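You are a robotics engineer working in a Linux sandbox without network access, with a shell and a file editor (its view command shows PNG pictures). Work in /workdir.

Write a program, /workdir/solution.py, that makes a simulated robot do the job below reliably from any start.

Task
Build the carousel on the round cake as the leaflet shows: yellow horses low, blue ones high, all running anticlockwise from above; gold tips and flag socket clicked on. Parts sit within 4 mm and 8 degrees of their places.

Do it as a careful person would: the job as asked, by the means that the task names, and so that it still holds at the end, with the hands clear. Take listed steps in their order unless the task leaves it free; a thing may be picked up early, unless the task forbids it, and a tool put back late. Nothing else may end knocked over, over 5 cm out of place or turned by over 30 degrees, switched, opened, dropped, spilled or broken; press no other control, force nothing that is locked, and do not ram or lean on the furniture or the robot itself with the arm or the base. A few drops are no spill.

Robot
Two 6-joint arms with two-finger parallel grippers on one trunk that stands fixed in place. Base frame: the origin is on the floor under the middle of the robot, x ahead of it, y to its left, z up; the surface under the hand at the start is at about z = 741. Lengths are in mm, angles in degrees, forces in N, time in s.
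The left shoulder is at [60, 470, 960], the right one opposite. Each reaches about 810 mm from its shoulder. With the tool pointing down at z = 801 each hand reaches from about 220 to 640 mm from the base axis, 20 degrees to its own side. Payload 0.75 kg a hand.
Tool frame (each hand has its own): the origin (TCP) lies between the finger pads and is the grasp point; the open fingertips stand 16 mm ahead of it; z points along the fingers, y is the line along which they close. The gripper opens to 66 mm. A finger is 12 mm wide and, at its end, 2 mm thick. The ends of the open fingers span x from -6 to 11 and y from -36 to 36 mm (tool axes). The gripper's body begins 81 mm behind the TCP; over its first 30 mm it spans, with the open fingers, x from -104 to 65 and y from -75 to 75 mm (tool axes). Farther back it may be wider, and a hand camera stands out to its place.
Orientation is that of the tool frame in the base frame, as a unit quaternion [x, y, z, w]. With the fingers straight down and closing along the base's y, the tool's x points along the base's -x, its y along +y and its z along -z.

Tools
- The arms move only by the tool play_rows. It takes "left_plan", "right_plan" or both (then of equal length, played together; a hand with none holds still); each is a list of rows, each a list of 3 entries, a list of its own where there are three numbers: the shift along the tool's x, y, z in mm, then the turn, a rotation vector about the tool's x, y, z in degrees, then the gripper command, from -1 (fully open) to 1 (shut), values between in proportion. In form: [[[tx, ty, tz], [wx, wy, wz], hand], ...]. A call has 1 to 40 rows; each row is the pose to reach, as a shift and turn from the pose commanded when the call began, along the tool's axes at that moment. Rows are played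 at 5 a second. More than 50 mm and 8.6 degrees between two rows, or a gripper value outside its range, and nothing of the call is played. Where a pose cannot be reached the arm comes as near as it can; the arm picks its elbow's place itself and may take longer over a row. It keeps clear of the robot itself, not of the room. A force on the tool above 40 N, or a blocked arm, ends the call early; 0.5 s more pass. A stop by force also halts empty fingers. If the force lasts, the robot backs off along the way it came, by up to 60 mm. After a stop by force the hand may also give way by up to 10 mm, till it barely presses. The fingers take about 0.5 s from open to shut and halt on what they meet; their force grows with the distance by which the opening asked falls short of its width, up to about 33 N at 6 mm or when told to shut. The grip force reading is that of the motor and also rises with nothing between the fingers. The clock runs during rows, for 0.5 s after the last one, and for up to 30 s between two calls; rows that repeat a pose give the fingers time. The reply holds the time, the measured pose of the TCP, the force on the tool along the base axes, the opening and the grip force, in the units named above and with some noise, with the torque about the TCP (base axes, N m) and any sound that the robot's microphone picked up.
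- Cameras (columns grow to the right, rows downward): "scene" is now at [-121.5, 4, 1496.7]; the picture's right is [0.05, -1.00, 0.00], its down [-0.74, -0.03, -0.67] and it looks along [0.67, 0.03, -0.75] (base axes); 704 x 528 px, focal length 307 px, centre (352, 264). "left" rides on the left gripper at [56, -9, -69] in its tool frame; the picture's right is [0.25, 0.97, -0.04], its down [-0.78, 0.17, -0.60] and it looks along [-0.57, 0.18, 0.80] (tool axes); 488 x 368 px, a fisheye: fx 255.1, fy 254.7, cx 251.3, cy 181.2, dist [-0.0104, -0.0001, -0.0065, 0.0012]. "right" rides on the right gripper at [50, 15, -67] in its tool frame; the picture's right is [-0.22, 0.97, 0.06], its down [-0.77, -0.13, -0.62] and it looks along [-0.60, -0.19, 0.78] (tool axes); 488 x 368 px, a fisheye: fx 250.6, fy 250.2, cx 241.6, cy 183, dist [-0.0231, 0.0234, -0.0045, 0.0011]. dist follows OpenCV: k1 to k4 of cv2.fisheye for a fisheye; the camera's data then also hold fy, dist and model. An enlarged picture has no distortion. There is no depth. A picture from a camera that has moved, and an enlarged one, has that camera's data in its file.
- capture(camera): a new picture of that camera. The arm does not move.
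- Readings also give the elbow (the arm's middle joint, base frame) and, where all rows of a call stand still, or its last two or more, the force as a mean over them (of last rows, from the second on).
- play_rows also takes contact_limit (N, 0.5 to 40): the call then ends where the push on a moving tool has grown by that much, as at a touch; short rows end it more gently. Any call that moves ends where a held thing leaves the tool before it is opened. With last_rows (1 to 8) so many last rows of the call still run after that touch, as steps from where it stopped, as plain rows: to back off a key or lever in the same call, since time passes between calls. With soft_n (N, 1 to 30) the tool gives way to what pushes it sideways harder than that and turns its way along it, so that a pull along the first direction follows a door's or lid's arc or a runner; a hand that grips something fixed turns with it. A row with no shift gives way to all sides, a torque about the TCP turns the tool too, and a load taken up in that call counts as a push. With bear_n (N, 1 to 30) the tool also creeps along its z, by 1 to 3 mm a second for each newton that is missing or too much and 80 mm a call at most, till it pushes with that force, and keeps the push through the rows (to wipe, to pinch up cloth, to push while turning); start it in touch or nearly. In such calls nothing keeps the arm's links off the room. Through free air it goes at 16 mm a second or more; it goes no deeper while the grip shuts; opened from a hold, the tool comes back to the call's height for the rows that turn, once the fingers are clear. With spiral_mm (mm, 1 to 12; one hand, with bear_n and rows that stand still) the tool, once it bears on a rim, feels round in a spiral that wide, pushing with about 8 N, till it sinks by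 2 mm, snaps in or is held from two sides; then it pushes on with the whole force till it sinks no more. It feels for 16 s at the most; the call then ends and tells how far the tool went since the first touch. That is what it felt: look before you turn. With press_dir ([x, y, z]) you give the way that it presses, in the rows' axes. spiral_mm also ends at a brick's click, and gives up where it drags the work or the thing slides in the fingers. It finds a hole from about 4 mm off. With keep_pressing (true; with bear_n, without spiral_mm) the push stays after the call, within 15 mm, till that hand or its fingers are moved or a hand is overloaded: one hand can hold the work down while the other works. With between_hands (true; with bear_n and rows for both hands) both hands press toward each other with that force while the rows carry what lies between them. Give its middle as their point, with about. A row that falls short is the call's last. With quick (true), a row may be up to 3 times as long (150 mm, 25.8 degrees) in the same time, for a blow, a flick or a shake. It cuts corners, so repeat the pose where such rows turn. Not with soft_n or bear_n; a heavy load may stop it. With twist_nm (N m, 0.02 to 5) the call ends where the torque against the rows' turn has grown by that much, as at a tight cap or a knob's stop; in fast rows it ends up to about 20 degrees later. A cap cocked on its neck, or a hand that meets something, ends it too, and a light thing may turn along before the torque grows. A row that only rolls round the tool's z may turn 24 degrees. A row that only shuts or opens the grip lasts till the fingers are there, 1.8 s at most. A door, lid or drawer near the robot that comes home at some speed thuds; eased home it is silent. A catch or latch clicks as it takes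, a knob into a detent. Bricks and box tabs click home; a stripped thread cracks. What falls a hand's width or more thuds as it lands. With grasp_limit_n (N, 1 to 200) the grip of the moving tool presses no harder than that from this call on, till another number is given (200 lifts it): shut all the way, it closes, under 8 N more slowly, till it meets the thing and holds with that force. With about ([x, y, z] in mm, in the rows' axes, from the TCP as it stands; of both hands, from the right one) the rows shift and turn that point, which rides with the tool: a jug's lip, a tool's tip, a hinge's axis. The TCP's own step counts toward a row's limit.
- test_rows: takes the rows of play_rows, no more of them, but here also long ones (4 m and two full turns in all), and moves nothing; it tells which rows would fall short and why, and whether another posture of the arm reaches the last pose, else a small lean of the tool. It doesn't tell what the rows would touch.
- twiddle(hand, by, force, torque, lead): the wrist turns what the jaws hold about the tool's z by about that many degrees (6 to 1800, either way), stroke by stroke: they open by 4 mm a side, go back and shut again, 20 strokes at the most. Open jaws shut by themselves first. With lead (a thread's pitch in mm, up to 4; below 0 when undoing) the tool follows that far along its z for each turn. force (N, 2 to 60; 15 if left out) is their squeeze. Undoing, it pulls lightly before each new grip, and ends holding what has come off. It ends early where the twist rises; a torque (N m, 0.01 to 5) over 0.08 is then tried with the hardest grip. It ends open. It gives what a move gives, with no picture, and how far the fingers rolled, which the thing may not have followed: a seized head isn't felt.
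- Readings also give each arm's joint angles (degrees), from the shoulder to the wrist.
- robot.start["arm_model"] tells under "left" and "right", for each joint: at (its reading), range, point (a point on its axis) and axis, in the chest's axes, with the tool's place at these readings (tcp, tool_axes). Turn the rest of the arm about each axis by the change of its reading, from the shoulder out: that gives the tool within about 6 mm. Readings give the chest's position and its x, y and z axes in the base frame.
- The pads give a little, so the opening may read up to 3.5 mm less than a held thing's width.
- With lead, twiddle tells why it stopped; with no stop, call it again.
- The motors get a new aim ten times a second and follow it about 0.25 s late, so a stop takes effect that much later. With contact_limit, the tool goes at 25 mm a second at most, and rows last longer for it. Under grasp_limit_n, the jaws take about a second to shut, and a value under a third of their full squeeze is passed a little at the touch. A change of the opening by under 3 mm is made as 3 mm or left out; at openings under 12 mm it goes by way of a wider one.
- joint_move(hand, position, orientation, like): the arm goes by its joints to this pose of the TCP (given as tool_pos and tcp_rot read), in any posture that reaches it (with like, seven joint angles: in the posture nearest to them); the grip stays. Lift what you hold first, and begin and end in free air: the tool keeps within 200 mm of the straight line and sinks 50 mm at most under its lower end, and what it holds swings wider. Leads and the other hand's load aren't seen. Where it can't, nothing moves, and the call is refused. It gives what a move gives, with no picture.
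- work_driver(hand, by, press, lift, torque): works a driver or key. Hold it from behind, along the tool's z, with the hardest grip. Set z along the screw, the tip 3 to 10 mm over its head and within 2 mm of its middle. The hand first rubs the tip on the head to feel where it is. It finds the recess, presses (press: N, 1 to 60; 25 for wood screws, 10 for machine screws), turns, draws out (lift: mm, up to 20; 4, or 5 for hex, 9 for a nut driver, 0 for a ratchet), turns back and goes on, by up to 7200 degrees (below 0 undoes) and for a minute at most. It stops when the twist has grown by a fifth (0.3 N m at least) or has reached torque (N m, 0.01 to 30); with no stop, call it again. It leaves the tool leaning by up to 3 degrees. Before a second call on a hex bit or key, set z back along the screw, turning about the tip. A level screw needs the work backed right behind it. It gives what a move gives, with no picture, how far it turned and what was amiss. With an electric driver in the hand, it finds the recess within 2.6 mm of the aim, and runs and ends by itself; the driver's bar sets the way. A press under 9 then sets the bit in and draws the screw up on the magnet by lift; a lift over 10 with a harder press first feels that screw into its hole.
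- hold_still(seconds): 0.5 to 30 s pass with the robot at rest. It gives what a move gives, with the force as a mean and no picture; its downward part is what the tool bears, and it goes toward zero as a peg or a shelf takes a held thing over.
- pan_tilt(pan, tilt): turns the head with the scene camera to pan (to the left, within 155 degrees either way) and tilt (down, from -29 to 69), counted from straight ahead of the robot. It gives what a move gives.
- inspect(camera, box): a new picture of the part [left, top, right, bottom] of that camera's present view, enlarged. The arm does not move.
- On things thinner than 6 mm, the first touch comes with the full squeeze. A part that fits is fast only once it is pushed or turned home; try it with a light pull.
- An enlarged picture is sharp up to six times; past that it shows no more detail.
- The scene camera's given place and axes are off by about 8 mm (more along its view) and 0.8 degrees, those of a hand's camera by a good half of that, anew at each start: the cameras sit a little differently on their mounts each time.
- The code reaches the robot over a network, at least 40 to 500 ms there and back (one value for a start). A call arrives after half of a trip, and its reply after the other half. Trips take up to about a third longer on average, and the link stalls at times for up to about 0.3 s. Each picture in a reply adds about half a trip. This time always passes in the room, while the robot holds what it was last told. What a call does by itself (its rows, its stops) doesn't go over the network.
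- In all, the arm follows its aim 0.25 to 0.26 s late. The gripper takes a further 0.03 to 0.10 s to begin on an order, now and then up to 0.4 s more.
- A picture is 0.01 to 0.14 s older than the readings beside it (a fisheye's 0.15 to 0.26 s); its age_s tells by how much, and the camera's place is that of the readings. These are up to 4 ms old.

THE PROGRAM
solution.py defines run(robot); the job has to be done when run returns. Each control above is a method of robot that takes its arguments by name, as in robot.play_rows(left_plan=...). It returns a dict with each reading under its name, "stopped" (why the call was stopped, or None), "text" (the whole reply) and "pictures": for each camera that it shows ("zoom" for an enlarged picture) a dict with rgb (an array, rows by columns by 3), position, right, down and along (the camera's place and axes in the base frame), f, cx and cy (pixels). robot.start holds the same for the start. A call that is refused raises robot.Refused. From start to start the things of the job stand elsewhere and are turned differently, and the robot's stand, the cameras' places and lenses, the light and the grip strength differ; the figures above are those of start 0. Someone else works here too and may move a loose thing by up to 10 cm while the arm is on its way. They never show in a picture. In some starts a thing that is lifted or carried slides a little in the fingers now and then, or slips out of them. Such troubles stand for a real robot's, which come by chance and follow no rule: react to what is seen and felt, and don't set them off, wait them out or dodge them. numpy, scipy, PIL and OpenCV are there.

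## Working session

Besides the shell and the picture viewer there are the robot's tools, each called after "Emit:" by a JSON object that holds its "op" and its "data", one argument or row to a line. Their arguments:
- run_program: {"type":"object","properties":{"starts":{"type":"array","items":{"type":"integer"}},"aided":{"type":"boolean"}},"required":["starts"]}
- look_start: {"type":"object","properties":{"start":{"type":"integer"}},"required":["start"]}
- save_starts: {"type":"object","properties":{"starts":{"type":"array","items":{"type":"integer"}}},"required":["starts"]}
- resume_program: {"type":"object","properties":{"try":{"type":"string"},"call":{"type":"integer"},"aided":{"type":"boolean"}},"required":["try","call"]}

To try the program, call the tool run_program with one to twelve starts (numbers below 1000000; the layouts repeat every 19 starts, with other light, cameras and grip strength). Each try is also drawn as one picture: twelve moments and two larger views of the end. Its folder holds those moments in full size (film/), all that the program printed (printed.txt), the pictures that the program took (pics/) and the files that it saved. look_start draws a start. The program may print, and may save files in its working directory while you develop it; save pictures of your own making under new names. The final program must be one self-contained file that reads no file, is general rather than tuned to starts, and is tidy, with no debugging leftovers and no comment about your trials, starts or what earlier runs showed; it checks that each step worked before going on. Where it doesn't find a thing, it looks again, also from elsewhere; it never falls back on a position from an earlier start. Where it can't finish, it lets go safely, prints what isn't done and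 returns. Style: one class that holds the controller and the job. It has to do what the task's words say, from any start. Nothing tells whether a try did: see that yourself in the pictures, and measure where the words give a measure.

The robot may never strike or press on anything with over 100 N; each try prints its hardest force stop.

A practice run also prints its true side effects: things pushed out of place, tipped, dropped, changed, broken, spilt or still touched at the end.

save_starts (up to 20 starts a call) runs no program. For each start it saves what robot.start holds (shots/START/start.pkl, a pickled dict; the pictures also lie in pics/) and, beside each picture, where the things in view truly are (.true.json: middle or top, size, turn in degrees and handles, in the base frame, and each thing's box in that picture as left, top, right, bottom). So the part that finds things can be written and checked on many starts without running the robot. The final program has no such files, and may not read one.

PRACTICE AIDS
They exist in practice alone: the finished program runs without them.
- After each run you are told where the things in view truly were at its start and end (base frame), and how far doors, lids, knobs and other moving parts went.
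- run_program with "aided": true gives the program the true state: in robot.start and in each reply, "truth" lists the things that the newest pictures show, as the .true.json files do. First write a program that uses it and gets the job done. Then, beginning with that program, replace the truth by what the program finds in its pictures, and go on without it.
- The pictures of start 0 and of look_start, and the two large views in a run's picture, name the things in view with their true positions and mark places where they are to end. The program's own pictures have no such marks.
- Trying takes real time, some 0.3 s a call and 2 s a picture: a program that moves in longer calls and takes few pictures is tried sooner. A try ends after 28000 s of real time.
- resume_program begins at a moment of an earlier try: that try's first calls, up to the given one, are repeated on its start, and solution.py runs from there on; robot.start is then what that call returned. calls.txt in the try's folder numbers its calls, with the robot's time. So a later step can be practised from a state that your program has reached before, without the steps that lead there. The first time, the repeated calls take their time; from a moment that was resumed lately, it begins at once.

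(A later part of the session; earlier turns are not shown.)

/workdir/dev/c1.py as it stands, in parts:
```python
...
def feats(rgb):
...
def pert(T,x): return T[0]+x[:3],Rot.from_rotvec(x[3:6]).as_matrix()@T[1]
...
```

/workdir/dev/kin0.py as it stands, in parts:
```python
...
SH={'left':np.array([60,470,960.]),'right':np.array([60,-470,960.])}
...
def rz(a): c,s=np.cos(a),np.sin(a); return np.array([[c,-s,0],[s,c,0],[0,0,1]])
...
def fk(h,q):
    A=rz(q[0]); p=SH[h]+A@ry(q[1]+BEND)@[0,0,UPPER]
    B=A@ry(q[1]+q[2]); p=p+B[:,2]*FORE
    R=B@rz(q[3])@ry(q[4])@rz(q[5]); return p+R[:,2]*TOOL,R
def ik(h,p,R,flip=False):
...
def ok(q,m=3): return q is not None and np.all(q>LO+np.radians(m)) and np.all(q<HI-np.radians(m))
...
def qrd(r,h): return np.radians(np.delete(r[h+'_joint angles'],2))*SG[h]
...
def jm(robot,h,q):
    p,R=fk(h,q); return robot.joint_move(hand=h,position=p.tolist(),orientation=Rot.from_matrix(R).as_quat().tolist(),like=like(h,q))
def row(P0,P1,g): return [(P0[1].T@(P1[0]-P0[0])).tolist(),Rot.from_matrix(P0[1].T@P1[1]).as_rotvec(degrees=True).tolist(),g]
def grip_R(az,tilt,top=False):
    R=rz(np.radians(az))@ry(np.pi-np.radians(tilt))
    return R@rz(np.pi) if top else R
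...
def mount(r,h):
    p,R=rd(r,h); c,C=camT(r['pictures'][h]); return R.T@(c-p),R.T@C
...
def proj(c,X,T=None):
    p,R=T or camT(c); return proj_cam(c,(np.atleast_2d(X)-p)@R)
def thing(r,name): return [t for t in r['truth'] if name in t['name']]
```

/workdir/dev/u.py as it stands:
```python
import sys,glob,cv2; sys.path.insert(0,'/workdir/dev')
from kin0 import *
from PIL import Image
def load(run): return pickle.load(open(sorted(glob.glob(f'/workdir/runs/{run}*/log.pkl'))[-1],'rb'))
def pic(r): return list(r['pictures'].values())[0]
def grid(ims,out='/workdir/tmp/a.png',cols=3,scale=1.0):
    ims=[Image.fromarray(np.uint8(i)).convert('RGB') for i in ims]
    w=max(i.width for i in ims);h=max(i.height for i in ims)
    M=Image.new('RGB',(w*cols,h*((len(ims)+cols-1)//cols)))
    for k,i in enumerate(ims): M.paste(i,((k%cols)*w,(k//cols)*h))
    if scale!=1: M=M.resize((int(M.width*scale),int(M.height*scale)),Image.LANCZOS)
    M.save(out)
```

View /workdir/tmp/a.png

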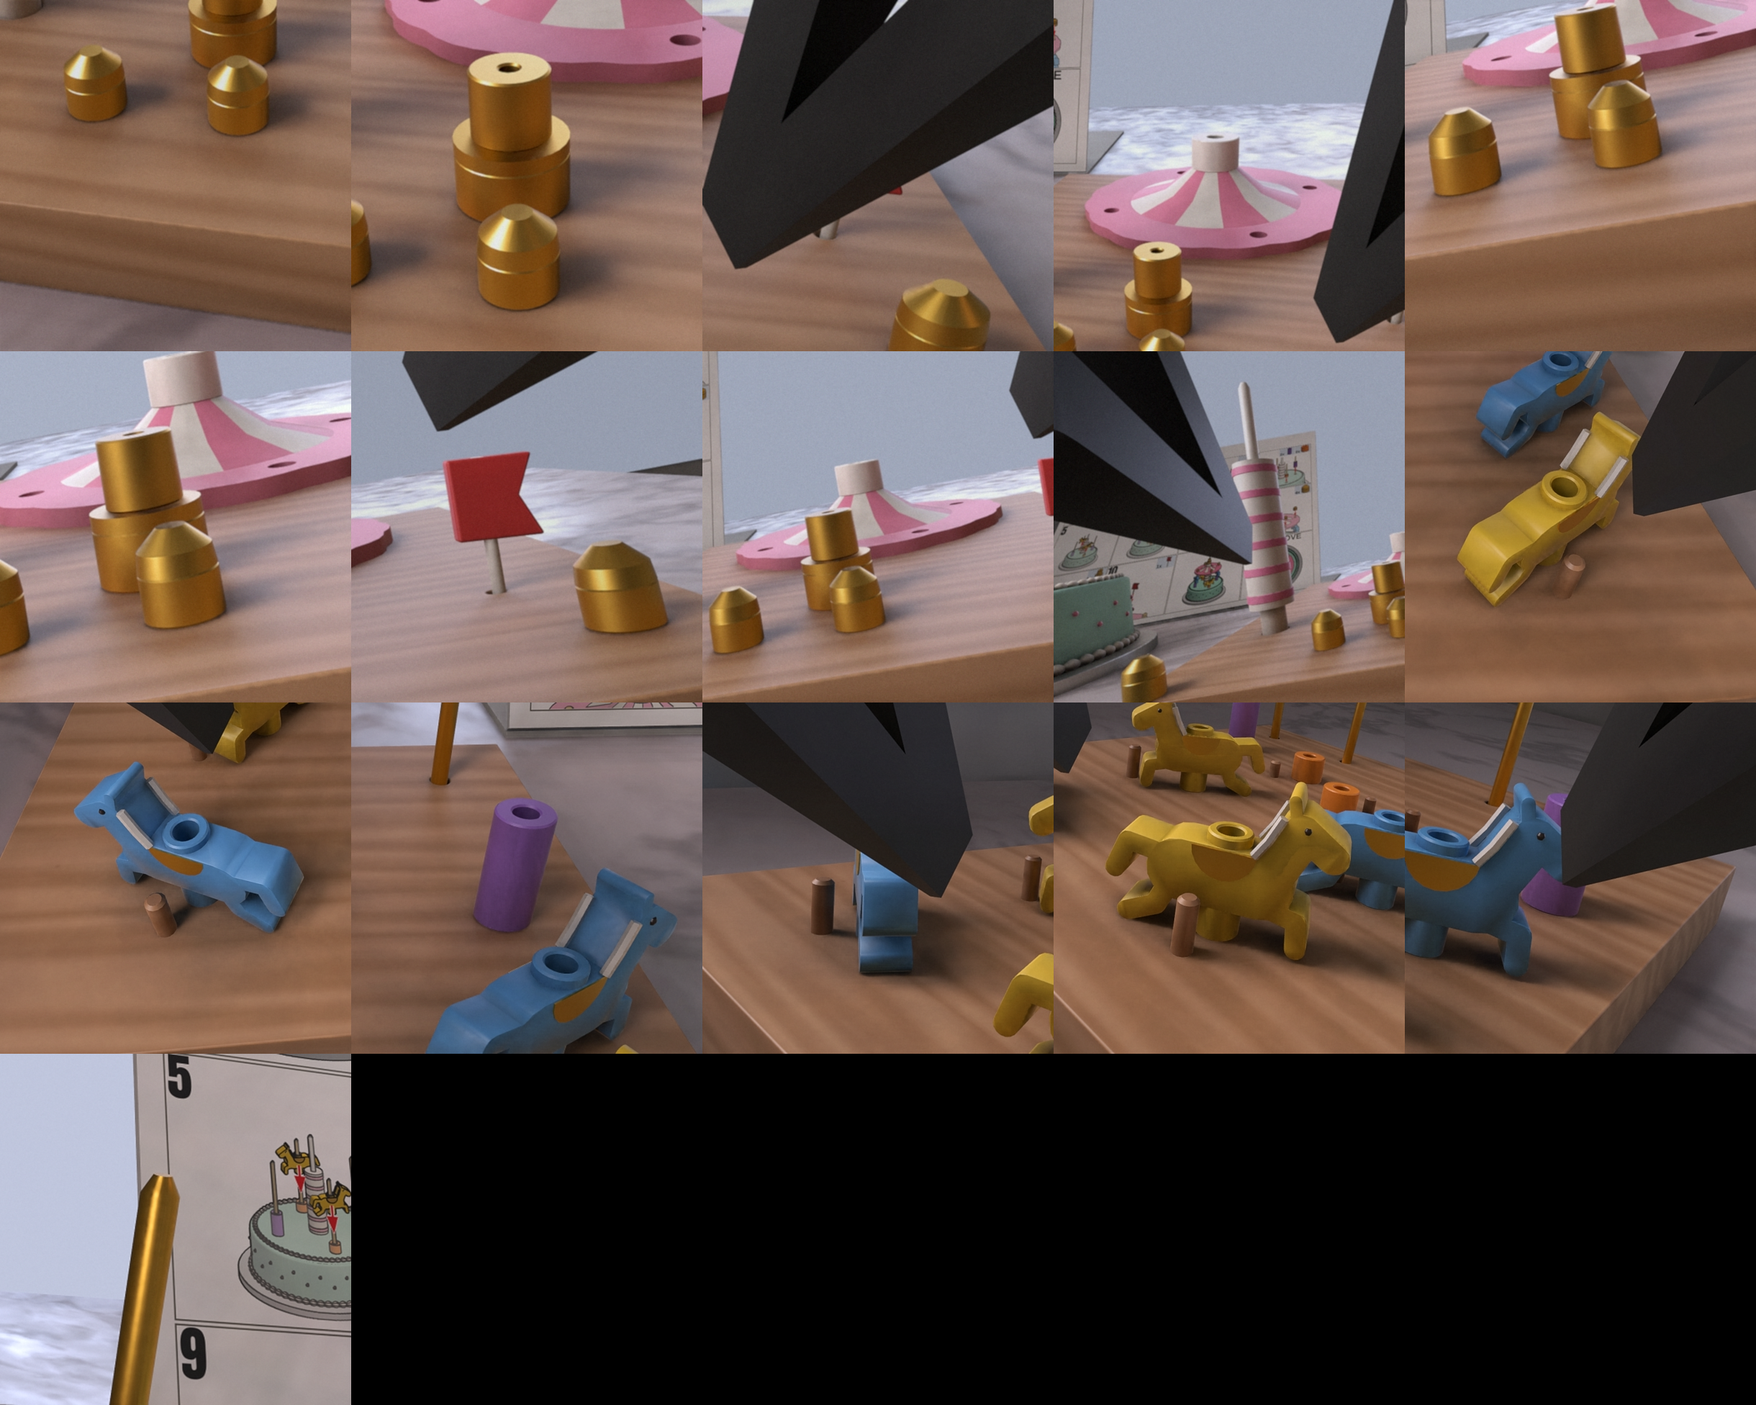

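```bash
cd /workdir/dev; cat > c5.py <<'EOF'
exec(open('c1.py').read().split('out={}')[0])
OFF={'left':np.radians([-0.05,0.3,-0.51,0.32,0.53,-1.06]),'right':np.radians([0.64,0.36,-0.75,-1.53,0.18,1.02])}
L=load('007'); S=L[0][1]; ck=thing(S,'cake')[0]; sc=232/240; C=np.array([489.3,93.3,813.5]); Y=rz(np.radians(83.3))
H=C+sc*np.array([[64*np.cos(a),64*np.sin(a),0] for a in np.pi/4+np.arange(4)*np.pi/2])@Y.T
D=C+sc*np.array([[101*np.cos(k*np.pi/16),101*np.sin(k*np.pi/16),[-21.7,-35.5][k%2]] for k in range(32)])@Y.T
h='right'; mp,mR=mount(S,h); mp=mp+[.5,0,1.6]; mR=Rot.from_rotvec([.36,.07,0],degrees=True).as_matrix()@mR
E=[]
for i,(t,r,k) in enumerate(L):
    if t!='stepz': continue
    c=pic(r); R,Dt,Cs=feats(c['rgb']); q=qrd(k['rd'],h); p,Rm=fk(h,q+OFF[h]); T=(p+Rm@mp,Rm@mR)
    P=[];U=[]
    for F,M in((R,H),(Dt,D[np.einsum('ij,ij->i',(D-C)[:,:2],(T[0]-D)[:,:2])>0])):
        u=proj(c,M,T)
        for f in F:
            d=np.linalg.norm(u-f,axis=1)
            if d.min()<12: P.append(M[d.argmin()]);U.append(f+.5)
    so=least_squares(lambda x:(proj(c,np.array(P),pert(T,x))-U).ravel(),np.zeros(6),loss='soft_l1',f_scale=.3,x_scale='jac'); T=pert(T,so.x)
    Rt=T[1]@mR.T; pt=T[0]-Rt@mp; qt=ik(h,pt,Rt)-OFF[h]; qc=L[i-1][2]['q']
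    print(len(P),'true-cmd',np.degrees(qt-qc),'read-cmd',np.degrees(q-qc),'tcp true-read',pt-p)
EOF
python3 c5.py
```

```text
13 true-cmd [-0.09  0.78  1.16 -0.5  -0.19  0.17] read-cmd [-0.18  0.56  1.09 -0.33  0.09  0.17] tcp true-read [ 0.19  0.76 -2.19]
13 true-cmd [-0.2   0.92  1.07 -0.35 -0.41 -0.08] read-cmd [-0.23  0.71  0.94 -0.28 -0.06  0.02] tcp true-read [ 0.42  0.53 -2.36]
13 true-cmd [-0.31  1.08  0.88 -0.18 -0.32 -0.12] read-cmd [-0.38  0.86  0.79 -0.03 -0.01 -0.13] tcp true-read [ 0.32  0.7  -2.22]
13 true-cmd [-0.2   1.23  0.76 -0.26 -0.52 -0.04] read-cmd [-0.23  1.01  0.64 -0.18 -0.16  0.02] tcp true-read [ 0.49  0.6  -2.4 ]
13 true-cmd [-0.37  1.4   0.56 -0.11  0.13 -0.23] read-cmd [-0.38  1.16  0.49 -0.13  0.39 -0.13] tcp true-read [ 0.35  0.55 -2.34]
13 true-cmd [-0.21  1.54  0.42 -0.34 -0.02 -0.14] read-cmd [-0.23  1.31  0.34 -0.28  0.24 -0.08] tcp true-read [ 0.38  0.51 -2.34]
13 true-cmd [-0.16  1.68  0.28 -0.46 -0.16 -0.02] read-cmd [-0.18  1.46  0.19 -0.43  0.09  0.07] tcp true-read [ 0.29  0.48 -2.28]
13 true-cmd [-0.29  1.81  0.2  -0.27 -0.21 -0.1 ] read-cmd [-0.33  1.61  0.04 -0.18  0.14 -0.08] tcp true-read [ 0.27  0.47 -2.43]
13 true-cmd [-0.21  1.94  0.25 -0.35 -0.34 -0.05] read-cmd [-0.18  1.76  0.09 -0.33  0.09  0.07] tcp true-read [ 0.76  0.42 -2.14]
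13 true-cmd [-0.19  2.01  0.31 -0.39 -0.26 -0.02] read-cmd [-0.23  1.81  0.14 -0.28  0.04  0.02] tcp true-read [ 0.2   0.26 -2.63]
13 true-cmd [-0.16  2.11  0.18 -0.5  -0.08  0.13] read-cmd [-0.18  1.96 -0.01 -0.43  0.19  0.17] tcp true-read [ 0.09  0.09 -2.34]
13 true-cmd [-0.26  2.09  0.09 -0.18 -0.16 -0.09] read-cmd [-0.33  1.81  0.04 -0.08  0.14 -0.08] tcp true-read [ 0.31  0.89 -2.5 ]
13 true-cmd [-0.19  1.91  0.33  0.02 -0.15 -0.31] read-cmd [-0.18  1.66  0.19  0.07  0.19 -0.13] tcp true-read [ 0.59  0.34 -2.82]
13 true-cmd [-0.01  1.78  0.46  0.02  0.01 -0.1 ] read-cmd [-0.03  1.51  0.34  0.12  0.34  0.02] tcp true-read [ 0.56  0.47 -2.79]
13 true-cmd [ 0.18  1.61  0.62 -0.32 -0.26  0.13] read-cmd [ 0.12  1.36  0.49 -0.23  0.09  0.17] tcp true-read [ 0.23  0.68 -2.71]
13 true-cmd [ 0.28  1.45  0.8  -0.07 -0.14  0.15] read-cmd [ 0.27  1.21  0.64 -0.08  0.24  0.22] tcp true-read [ 0.4   0.53 -2.76]
13 true-cmd [ 0.17  1.32  0.89  0.13  0.11 -0.21] read-cmd [ 0.22  1.06  0.79  0.07  0.39 -0.03] tcp true-read [ 0.67  0.29 -2.69]
13 true-cmd [ 0.31  1.16  1.07  0.02 -0.14 -0.14] read-cmd [0.27 0.91 0.94 0.02 0.24 0.02] tcp true-read [ 0.29  0.8  -2.59]
13 true-cmd [ 0.29  1.02  1.17  0.18  0.07 -0.16] read-cmd [ 0.32  0.76  1.09  0.17  0.39 -0.03] tcp true-read [ 0.8   0.46 -2.51]
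13 true-cmd [ 0.33  0.89  0.99 -0.19 -0.17  0.02] read-cmd [ 0.37  0.61  0.94 -0.18  0.14  0.12] tcp true-read [ 0.9   0.46 -2.49]
13 true-cmd [ 0.32  0.72  1.19 -0.1  -0.11  0.24] read-cmd [ 0.32  0.46  1.09 -0.03  0.19  0.27] tcp true-read [ 0.6   0.4  -2.66]
13 true-cmd [ 0.35  0.74  1.11 -0.16  0.04  0.23] read-cmd [ 0.37  0.51  0.94 -0.08  0.34  0.32] tcp true-read [ 0.59  0.04 -2.88]
13 true-cmd [ 0.21  0.73  1.08  0.07 -0.17 -0.12] read-cmd [ 0.22  0.56  0.99  0.17  0.19 -0.13] tcp true-read [ 0.88  0.39 -1.68]
13 true-cmd [ 0.29  0.65  1.15  0.1   0.05 -0.17] read-cmd [ 0.27  0.41  1.14  0.12  0.34 -0.08] tcp true-read [ 0.56  0.83 -1.94]
13 true-cmd [ 0.22  0.72  1.09  0.26  0.13 -0.29] read-cmd [ 0.22  0.56  0.99  0.27  0.49 -0.13] tcp true-read [ 0.6   0.57 -1.67]
13 true-cmd [ 0.31  0.9   0.82 -0.08 -0.22 -0.08] read-cmd [ 0.27  0.71  0.74 -0.08  0.14  0.02] tcp true-read [ 0.34  0.91 -1.75]
13 true-cmd [ 0.35  0.71  1.01 -0.03 -0.12  0.18] read-cmd [0.32 0.56 0.89 0.07 0.19 0.17] tcp true-read [ 0.39  0.4  -1.82]
13 true-cmd [ 0.42  0.7   1.2  -0.01 -0.13  0.11] read-cmd [0.37 0.51 1.04 0.12 0.24 0.12] tcp true-read [ 0.35  0.5  -2.33]
13 true-cmd [ 0.26  0.9   0.96 -0.21 -0.36 -0.03] read-cmd [ 0.22  0.66  0.89 -0.03 -0.11 -0.03] tcp true-read [ 0.55  0.4  -2.32]
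13 true-cmd [ 0.12  1.02  0.84 -0.13  0.17 -0.22] read-cmd [ 0.07  0.81  0.74  0.02  0.44 -0.28] tcp true-read [ 0.37  0.44 -2.28]
13 true-cmd [-0.05  1.19  0.65 -0.25  0.05 -0.4 ] read-cmd [-0.08  0.96  0.59 -0.13  0.29 -0.43] tcp true-read [ 0.46  0.44 -2.25]
13 true-cmd [-0.13  1.33  0.59 -0.44 -0.39  0.17] read-cmd [-0.23  1.11  0.54 -0.38 -0.16  0.22] tcp true-read [-0.18  1.   -2.02]
13 true-cmd [-0.24  1.46  0.47 -0.19  0.11  0.  ] read-cmd [-0.28  1.26  0.39 -0.13  0.39 -0.03] tcp true-read [ 0.29  0.63 -2.04]
13 true-cmd [-0.2   1.62  0.41 -0.31 -0.19 -0.12] read-cmd [-0.23  1.41  0.24 -0.18  0.14 -0.18] tcp true-read [ 0.41  0.28 -2.57]
13 true-cmd [-0.11  1.78  0.35 -0.47 -0.29  0.05] read-cmd [-0.18  1.56  0.29 -0.33 -0.01  0.07] tcp true-read [ 0.27  0.75 -2.09]
13 true-cmd [-0.14  1.91  0.27 -0.64 -0.51  0.1 ] read-cmd [-0.23  1.71  0.14 -0.48 -0.16  0.12] tcp true-read [ 0.19  0.72 -2.24]
13 true-cmd [-0.27  2.08  0.2  -0.11 -0.09 -0.1 ] read-cmd [-0.28  1.86  0.09 -0.03  0.19 -0.03] tcp true-read [ 0.52  0.3  -2.4 ]
13 true-cmd [-0.26  2.03  0.23 -0.18 -0.18 -0.24] read-cmd [-0.23  1.81  0.04 -0.18  0.14 -0.18] tcp true-read [ 0.45  0.06 -2.84]
13 true-cmd [-0.16  2.16  0.03 -0.41 -0.18 -0.02] read-cmd [-0.18  1.86 -0.01 -0.33  0.09 -0.03] tcp true-read [ 0.56  0.57 -2.77]
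13 true-cmd [-0.19  2.08  0.17 -0.61 -0.31  0.08] read-cmd [-0.23  1.81  0.04 -0.48  0.04  0.02] tcp true-read [ 0.45  0.5  -2.96]
```

```bash
cd /workdir; cat > dev/e4.py <<'EOF'
def run(robot):
    h='right'
    robot.joint_move(hand="left", position=[300,450,1100], orientation=[0,1,0,0])
    q=ik(h,np.array([480,-10,1020.]),grip_R(50,45)); jm(robot,h,q)
    def test(name,d,n,rows,hold=1,**kw):
        nonlocal q
        E=[]
        for i in range(n):
            q1=q+np.radians(d)
            pl=[row(fk(h,q),fk(h,q+(q1-q)*(k+1)/rows),-1) for k in range(rows)]
            r=robot.play_rows(right_plan=pl+pl[-1:]*hold,**kw); q=q1
            E.append(np.degrees(qrd(r,h)-q))
        print(name,r['stopped']); 
        for j in range(6): print('    ',j,' '.join('%5.2f'%e[j] for e in E))
    test('j1 only',[.15,0,0,0,0,0],12,1)
    test('j2 only',[0,.3,0,0,0,0],12,1)
    test('slow all',[-.15,-.15,.15,.15,.15,.15],14,15)
    test('tiny all',[-.02,-.02,.02,.02,.02,.02],14,1)
    test('hold long',[-.15,-.15,.15,.15,.15,.15],12,1,8)
    test('no hold',[-.15,-.15,.15,.15,.15,.15],12,1,0)
    test('contact',[-.15,-.15,.15,.15,.15,.15],12,1,1,contact_limit=20)
EOF
cat dev/kin0.py dev/e4.py > solution.py
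```

```text
(no output)
```

Emit:
{"op": "run_program", "data": {
  "starts": [0],
  "aided": true
}}

```text
start 0: the program ran to its end; ended at 148 s after 90 calls; force stops 0; side effects: none; picture: runs/008_start0/film.png
truly, at the start (base frame, mm): round mint cake middle [489.0, 93.0, 779.0], turned 83.0 degrees; striped column middle [442.0, -189.0, 836.0], turned 117.0 degrees; carousel pole middle [512.0, 506.0, 818.0], turned -80.0 degrees; short spacer middle [466.0, 427.0, 772.0], turned -29.0 degrees; sugar horse middle [395.0, 431.0, 788.0], turned 153.0 degrees; carousel pole middle [523.0, 446.0, 818.0], turned -80.0 degrees; tall spacer middle [466.0, 486.0, 782.0], turned 106.0 degrees; sugar horse middle [318.0, 433.0, 788.0], turned 75.0 degrees; carousel pole middle [533.0, 390.0, 818.0], turned -80.0 degrees; short spacer middle [442.0, 383.0, 772.0], turned 142.0 degrees; sugar horse middle [337.0, 332.0, 788.0], turned -50.0 degrees; carousel pole middle [537.0, 337.0, 818.0], turned -80.0 degrees; tall spacer middle [456.0, 323.0, 782.0], turned 118.0 degrees; sugar horse middle [395.0, 324.0, 788.0], turned -50.0 degrees; carousel canopy middle [571.0, -260.0, 786.0], turned 77.0 degrees; sugar flag middle [457.0, -354.0, 773.0], turned -85.0 degrees
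truly, at the end (base frame, mm): round mint cake middle [489.0, 93.0, 779.0], turned 83.0 degrees; striped column middle [442.0, -189.0, 836.0], turned 117.0 degrees; carousel pole middle [512.0, 506.0, 818.0], turned -80.0 degrees; short spacer middle [466.0, 427.0, 772.0], turned -29.0 degrees; sugar horse middle [395.0, 431.0, 788.0], turned 153.0 degrees; carousel pole middle [523.0, 446.0, 818.0], turned -80.0 degrees; tall spacer middle [466.0, 486.0, 782.0], turned 106.0 degrees; sugar horse middle [318.0, 433.0, 788.0], turned 75.0 degrees; carousel pole middle [533.0, 390.0, 818.0], turned -80.0 degrees; short spacer middle [442.0, 383.0, 772.0], turned 142.0 degrees; sugar horse middle [337.0, 332.0, 788.0], turned -50.0 degrees; carousel pole middle [537.0, 337.0, 818.0], turned -80.0 degrees; tall spacer middle [456.0, 323.0, 782.0], turned 118.0 degrees; sugar horse middle [395.0, 324.0, 788.0], turned -50.0 degrees; carousel canopy middle [571.0, -260.0, 786.0], turned 77.0 degrees; sugar flag middle [457.0, -354.0, 773.0], turned -85.0 degrees
.35  0.30  0.25  0.30
     1  0.40  0.55  0.70  0.85  1.00  1.15  1.30  1.45  1.60  1.75  1.90  1.85  1.80  1.75
     2  0.67  0.72  0.67  0.52  0.37  0.62  0.47  0.42  0.47  0.62  0.47  0.42  0.37  0.42
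     3  0.00 -0.15 -0.30 -0.35 -0.20  0.25  0.40  0.55  0.40 -0.25  0.00 -0.05  0.10 -0.05
     4 -0.01 -0.16 -0.11 -0.06  0.19  0.34  0.19  0.04 -0.01  0.44  0.29  0.34  0.29  0.24
     5 -0.54 -0.19 -0.04 -0.09 -0.24 -0.39 -0.54 -0.69 -0.84 -0.09 -0.24 -0.39 -0.54 -0.49
tiny all None
     0  0.32  0.24  0.26  0.28  0.30  0.32  0.34  0.26  0.28  0.30  0.32  0.34  0.36  0.18
     1  1.77  1.79  1.81  1.83  1.85  1.87  1.89  1.91  1.93  1.85  1.87  1.89  1.91  1.93
     2  0.40  0.38  0.36  0.34  0.32  0.30  0.28  0.26  0.24  0.42  0.40  0.38  0.36  0.34
     3 -0.07  0.11 -0.11  0.07  0.05  0.03  0.01  0.09  0.07  0.05  0.03 -0.09 -0.11  0.17
     4  0.22  0.20  0.38  0.36  0.34  0.32  0.30  0.28  0.26  0.24  0.22  0.30  0.28  0.46
     5 -0.51 -0.53 -0.35 -0.37 -0.39 -0.41 -0.43 -0.45 -0.47 -0.49 -0.51 -0.53 -0.55 -0.57
hold long None
     0  0.23  0.28  0.23  0.28  0.23  0.18  0.03  0.08  0.23  0.08  0.23  0.28
     1  1.88  1.73  1.88  1.73  1.68  1.73  1.68  1.83  1.78  1.83  1.78  1.73
     2  0.39  0.64  0.49  0.74  0.59  0.64  0.59  0.44  0.29  0.24  0.49  0.44
     3  0.12 -0.03 -0.18 -0.13  0.02  0.07  0.22  0.27 -0.28  0.57  0.42 -0.13
     4  0.21  0.16  0.01 -0.24  0.21  0.16  0.21  0.26  0.11  0.16  0.01 -0.04
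     5 -0.32 -0.47 -0.32 -0.47 -0.42 -0.57 -0.72 -0.77 -0.12 -0.57 -0.72 -0.17
no hold None
     0  0.23  0.28  0.33  0.08  0.13  0.28  0.03  0.18  0.23  0.18  0.23  0.38
     1  1.88  1.83  1.68  1.73  1.78  1.83  1.78  1.63  1.68  1.83  1.68  1.83
     2  0.29  0.34  0.59  0.54  0.39  0.34  0.29  0.54  0.39  0.34  0.39  0.24
     3  0.02 -0.03 -0.18  0.27  0.12 -0.33  0.42  0.17 -0.28 -0.03 -0.18 -0.33
     4  0.41  0.26  0.01  0.16  0.31  0.16  0.21  0.06  0.01  0.26  0.11  0.36
     5 -0.32 -0.47 -0.32 -0.57 -0.72 -0.27 -0.62 -0.77 -0.32 -0.47 -0.62 -0.17
contact None
     0  0.23  0.28  0.13  0.28  0.33  0.28  0.23  0.18  0.13  0.18  0.33  0.28
     1  1.58  1.63  1.78  1.83  1.78  1.63  1.68  1.83  1.58  1.63  1.78  1.83
     2  0.69  0.54  0.49  0.34  0.29  0.54  0.49  0.34  0.49  0.54  0.39  0.24
     3  0.12 -0.03  0.22 -0.13 -0.28 -0.23 -0.28 -0.03  0.02 -0.13 -0.28 -0.43
     4  0.01 -0.04  0.41  0.16  0.41  0.06  0.01  0.46  0.11 -0.04  0.31  0.26
     5 -0.32 -0.47 -0.62 -0.67 -0.42 -0.37 -0.52 -0.67 -0.62 -0.77 -0.42 -0.57
```

```bash
cd /workdir; head -n 30 runs/008_start0/printed.txt
```

```text
j1 only None
     0  0.05 -0.10 -0.25 -0.40 -0.45 -0.40 -0.15 -0.30 -0.35 -0.30 -0.45 -0.30
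     1  2.05  2.05  2.05  2.05  2.05  1.95  1.95  1.95  1.95  1.95  1.85  1.85
     2  0.02  0.02  0.02  0.02  0.02  0.22  0.22  0.22  0.22  0.22  0.42  0.42
     3 -0.35 -0.45  0.35  0.35  0.15 -0.05  0.15  0.25 -0.05 -0.35  0.15  0.15
     4  0.54  0.54  0.54  0.44  0.44  0.34  0.34  0.34  0.34  0.34  0.24  0.24
     5  0.31  0.31 -0.29 -0.29 -0.19  0.21 -0.09 -0.09 -0.09  0.01 -0.19 -0.19
j2 only None
     0 -0.30 -0.30 -0.30 -0.30 -0.30 -0.30 -0.30 -0.30 -0.30 -0.30 -0.30 -0.30
     1  1.55  1.25  0.95  0.65  0.35  0.25  0.25  0.25  0.15  0.35  0.35  0.15
     2  0.72  0.82  0.82  0.82  0.82  0.82  0.82  0.82  0.82  0.82  0.82  0.82
     3  0.35  0.45  0.15  0.05  0.05 -0.25 -0.25 -0.05 -0.25  0.35 -0.05 -0.05
     4  0.04 -0.26  0.24 -0.16 -0.06  0.14 -0.16 -0.06 -0.16  0.24  0.34  0.14
     5 -0.49 -0.59 -0.39 -0.29 -0.29  0.01  0.01 -0.29  0.01 -0.49 -0.39 -0.39
slow all None
     0 -0.15  0.00  0.15  0.30  0.35  0.20  0.25  0.20  0.25  0.40  0.35  0.30  0.25  0.30
     1  0.40  0.55  0.70  0.85  1.00  1.15  1.30  1.45  1.60  1.75  1.90  1.85  1.80  1.75
     2  0.67  0.72  0.67  0.52  0.37  0.62  0.47  0.42  0.47  0.62  0.47  0.42  0.37  0.42
     3  0.00 -0.15 -0.30 -0.35 -0.20  0.25  0.40  0.55  0.40 -0.25  0.00 -0.05  0.10 -0.05
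     4 -0.01 -0.16 -0.11 -0.06  0.19  0.34  0.19  0.04 -0.01  0.44  0.29  0.34  0.29  0.24
     5 -0.54 -0.19 -0.04 -0.09 -0.24 -0.39 -0.54 -0.69 -0.84 -0.09 -0.24 -0.39 -0.54 -0.49
tiny all None
     0  0.32  0.24  0.26  0.28  0.30  0.32  0.34  0.26  0.28  0.30  0.32  0.34  0.36  0.18
     1  1.77  1.79  1.81  1.83  1.85  1.87  1.89  1.91  1.93  1.85  1.87  1.89  1.91  1.93
     2  0.40  0.38  0.36  0.34  0.32  0.30  0.28  0.26  0.24  0.42  0.40  0.38  0.36  0.34
     3 -0.07  0.11 -0.11  0.07  0.05  0.03  0.01  0.09  0.07  0.05  0.03 -0.09 -0.11  0.17
     4  0.22  0.20  0.38  0.36  0.34  0.32  0.30  0.28  0.26  0.24  0.22  0.30  0.28  0.46
     5 -0.51 -0.53 -0.35 -0.37 -0.39 -0.41 -0.43 -0.45 -0.47 -0.49 -0.51 -0.53 -0.55 -0.57
hold long None
     0  0.23  0.28  0.23  0.28  0.23  0.18  0.03  0.08  0.23  0.08  0.23  0.28
```

```bash
cd /workdir
cat > dev/e5.py <<'EOF'
def run(robot):
    log=[]
    try: run2(robot,log)
    finally: pickle.dump(log,open('log.pkl','wb'))
def look_R(m,view,roll,aim=(-0.35,0,0.94)):
    def frame(z,x):
        z=np.array(z,float);z/=np.linalg.norm(z); y=np.cross(z,x);y/=np.linalg.norm(y); return np.column_stack([np.cross(y,z),y,z])
    return frame(view,[0,0,-1])@rz(np.radians(roll))@frame(aim,[1,0,0]).T
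def run2(robot,log):
    def keep(tag,r,**k):
        log.append((tag,r,k)); return r
    S=keep('start',robot.start)
    ck=thing(S,'cake')[0]; C=np.r_[ck['centre'][:2],ck['foot_top_z'][1]-5]
    park=np.radians([0,-35,110,0,100,0])
    for h in SH: jm(robot,h,park)
    robot.pan_tilt(pan=0,tilt=50)
    cam=keep('scene',robot.capture(camera='scene'))['pictures']['scene']
    def sz(tag,P,f):
        u=proj(cam,np.array(P,float))[0]; w=352*cam['f']/f
        keep(tag,robot.inspect(camera='scene',box=[u[0]-w,u[1]-w*.75,u[0]+w,u[1]+w*.75]))
    sz('cake',C-[0,0,30],1700); sz('leaflet',C+[220,0,70],1200); sz('L',[450,330,790],1150); sz('R',[450,-300,790],1150)
    for h in SH:
        m=mount(S,h); c=S['pictures'][h]; d=C-SH[h]; al=np.arctan2(d[1],d[0]); sg=1 if h=='right' else -1
        def zoom(P,half,tag):
            p,R=fk(h,qrd(last,h)); T=(p+R@m[0],R@m[1]); u=proj(c,P,T)[0]; w=c['f']*np.arctan(half/np.linalg.norm(P-T[0]))
            b=np.clip([u[0]-w,u[1]-w,u[0]+w,u[1]+w],0,[488,368,488,368]).tolist()
            try: keep(tag,robot.inspect(camera=h,box=b),h=h,rd=last,box=b)
            except robot.Refused as e: print(e)
        def view(P,be,el,dist,ro,aim=(-0.35,0,0.94)):
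            nonlocal last
            a=al+sg*np.radians(be); e=np.radians(el); v=np.array([np.cos(a)*np.cos(e),np.sin(a)*np.cos(e),-np.sin(e)])
            R=look_R(m,v,sg*ro,aim); p=P-v*dist-R@m[0]; q=ik(h,p,R)
            if not ok(q) or q[2]<np.radians(28) or p[2]<C[2]+150: print('skip',h,be,el); return False
            try: last=keep('jm',jm(robot,h,q),q=q,h=h)
            except robot.Refused as e: print('ref',h,be,el); return False
            return True
        last=None
        for v in [(0,45,380,0),(-25,40,420,-50),(-25,48,370,40),(0,50,340,110),(25,45,370,60),(25,40,400,-30),(0,50,340,-110),(0,35,440,0)]:
            if view(C,*v): zoom(C-[0,0,20],150,'cal')
        if view(C,0,50,300,0,-m[0]+[2,0,10]):
            for g in (-1,-0.2,0.7):
                last=robot.play_rows(**{h+'_plan':[[[0,0,0],[0,0,0],g]]*4}); p,R=fk(h,qrd(last,h))
                zoom(p+R@[2,0,8],{-1:48,-0.2:34,0.7:22}[g],'finger')
            robot.play_rows(**{h+'_plan':[[[0,0,0],[0,0,0],-1]]*2})
        T=thing(S,'tall' if h=='left' else 'column')
        if T:
            P=np.r_[T[0]['centre'][:2],C[2]-35]; d=P-SH[h]; al=np.arctan2(d[1],d[0])
            if view(P,0,60,330,0): zoom(P,110,'parts')
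        jm(robot,h,park)
EOF
cat dev/kin0.py dev/e5.py > solution.py
```

```text
(no output)
```

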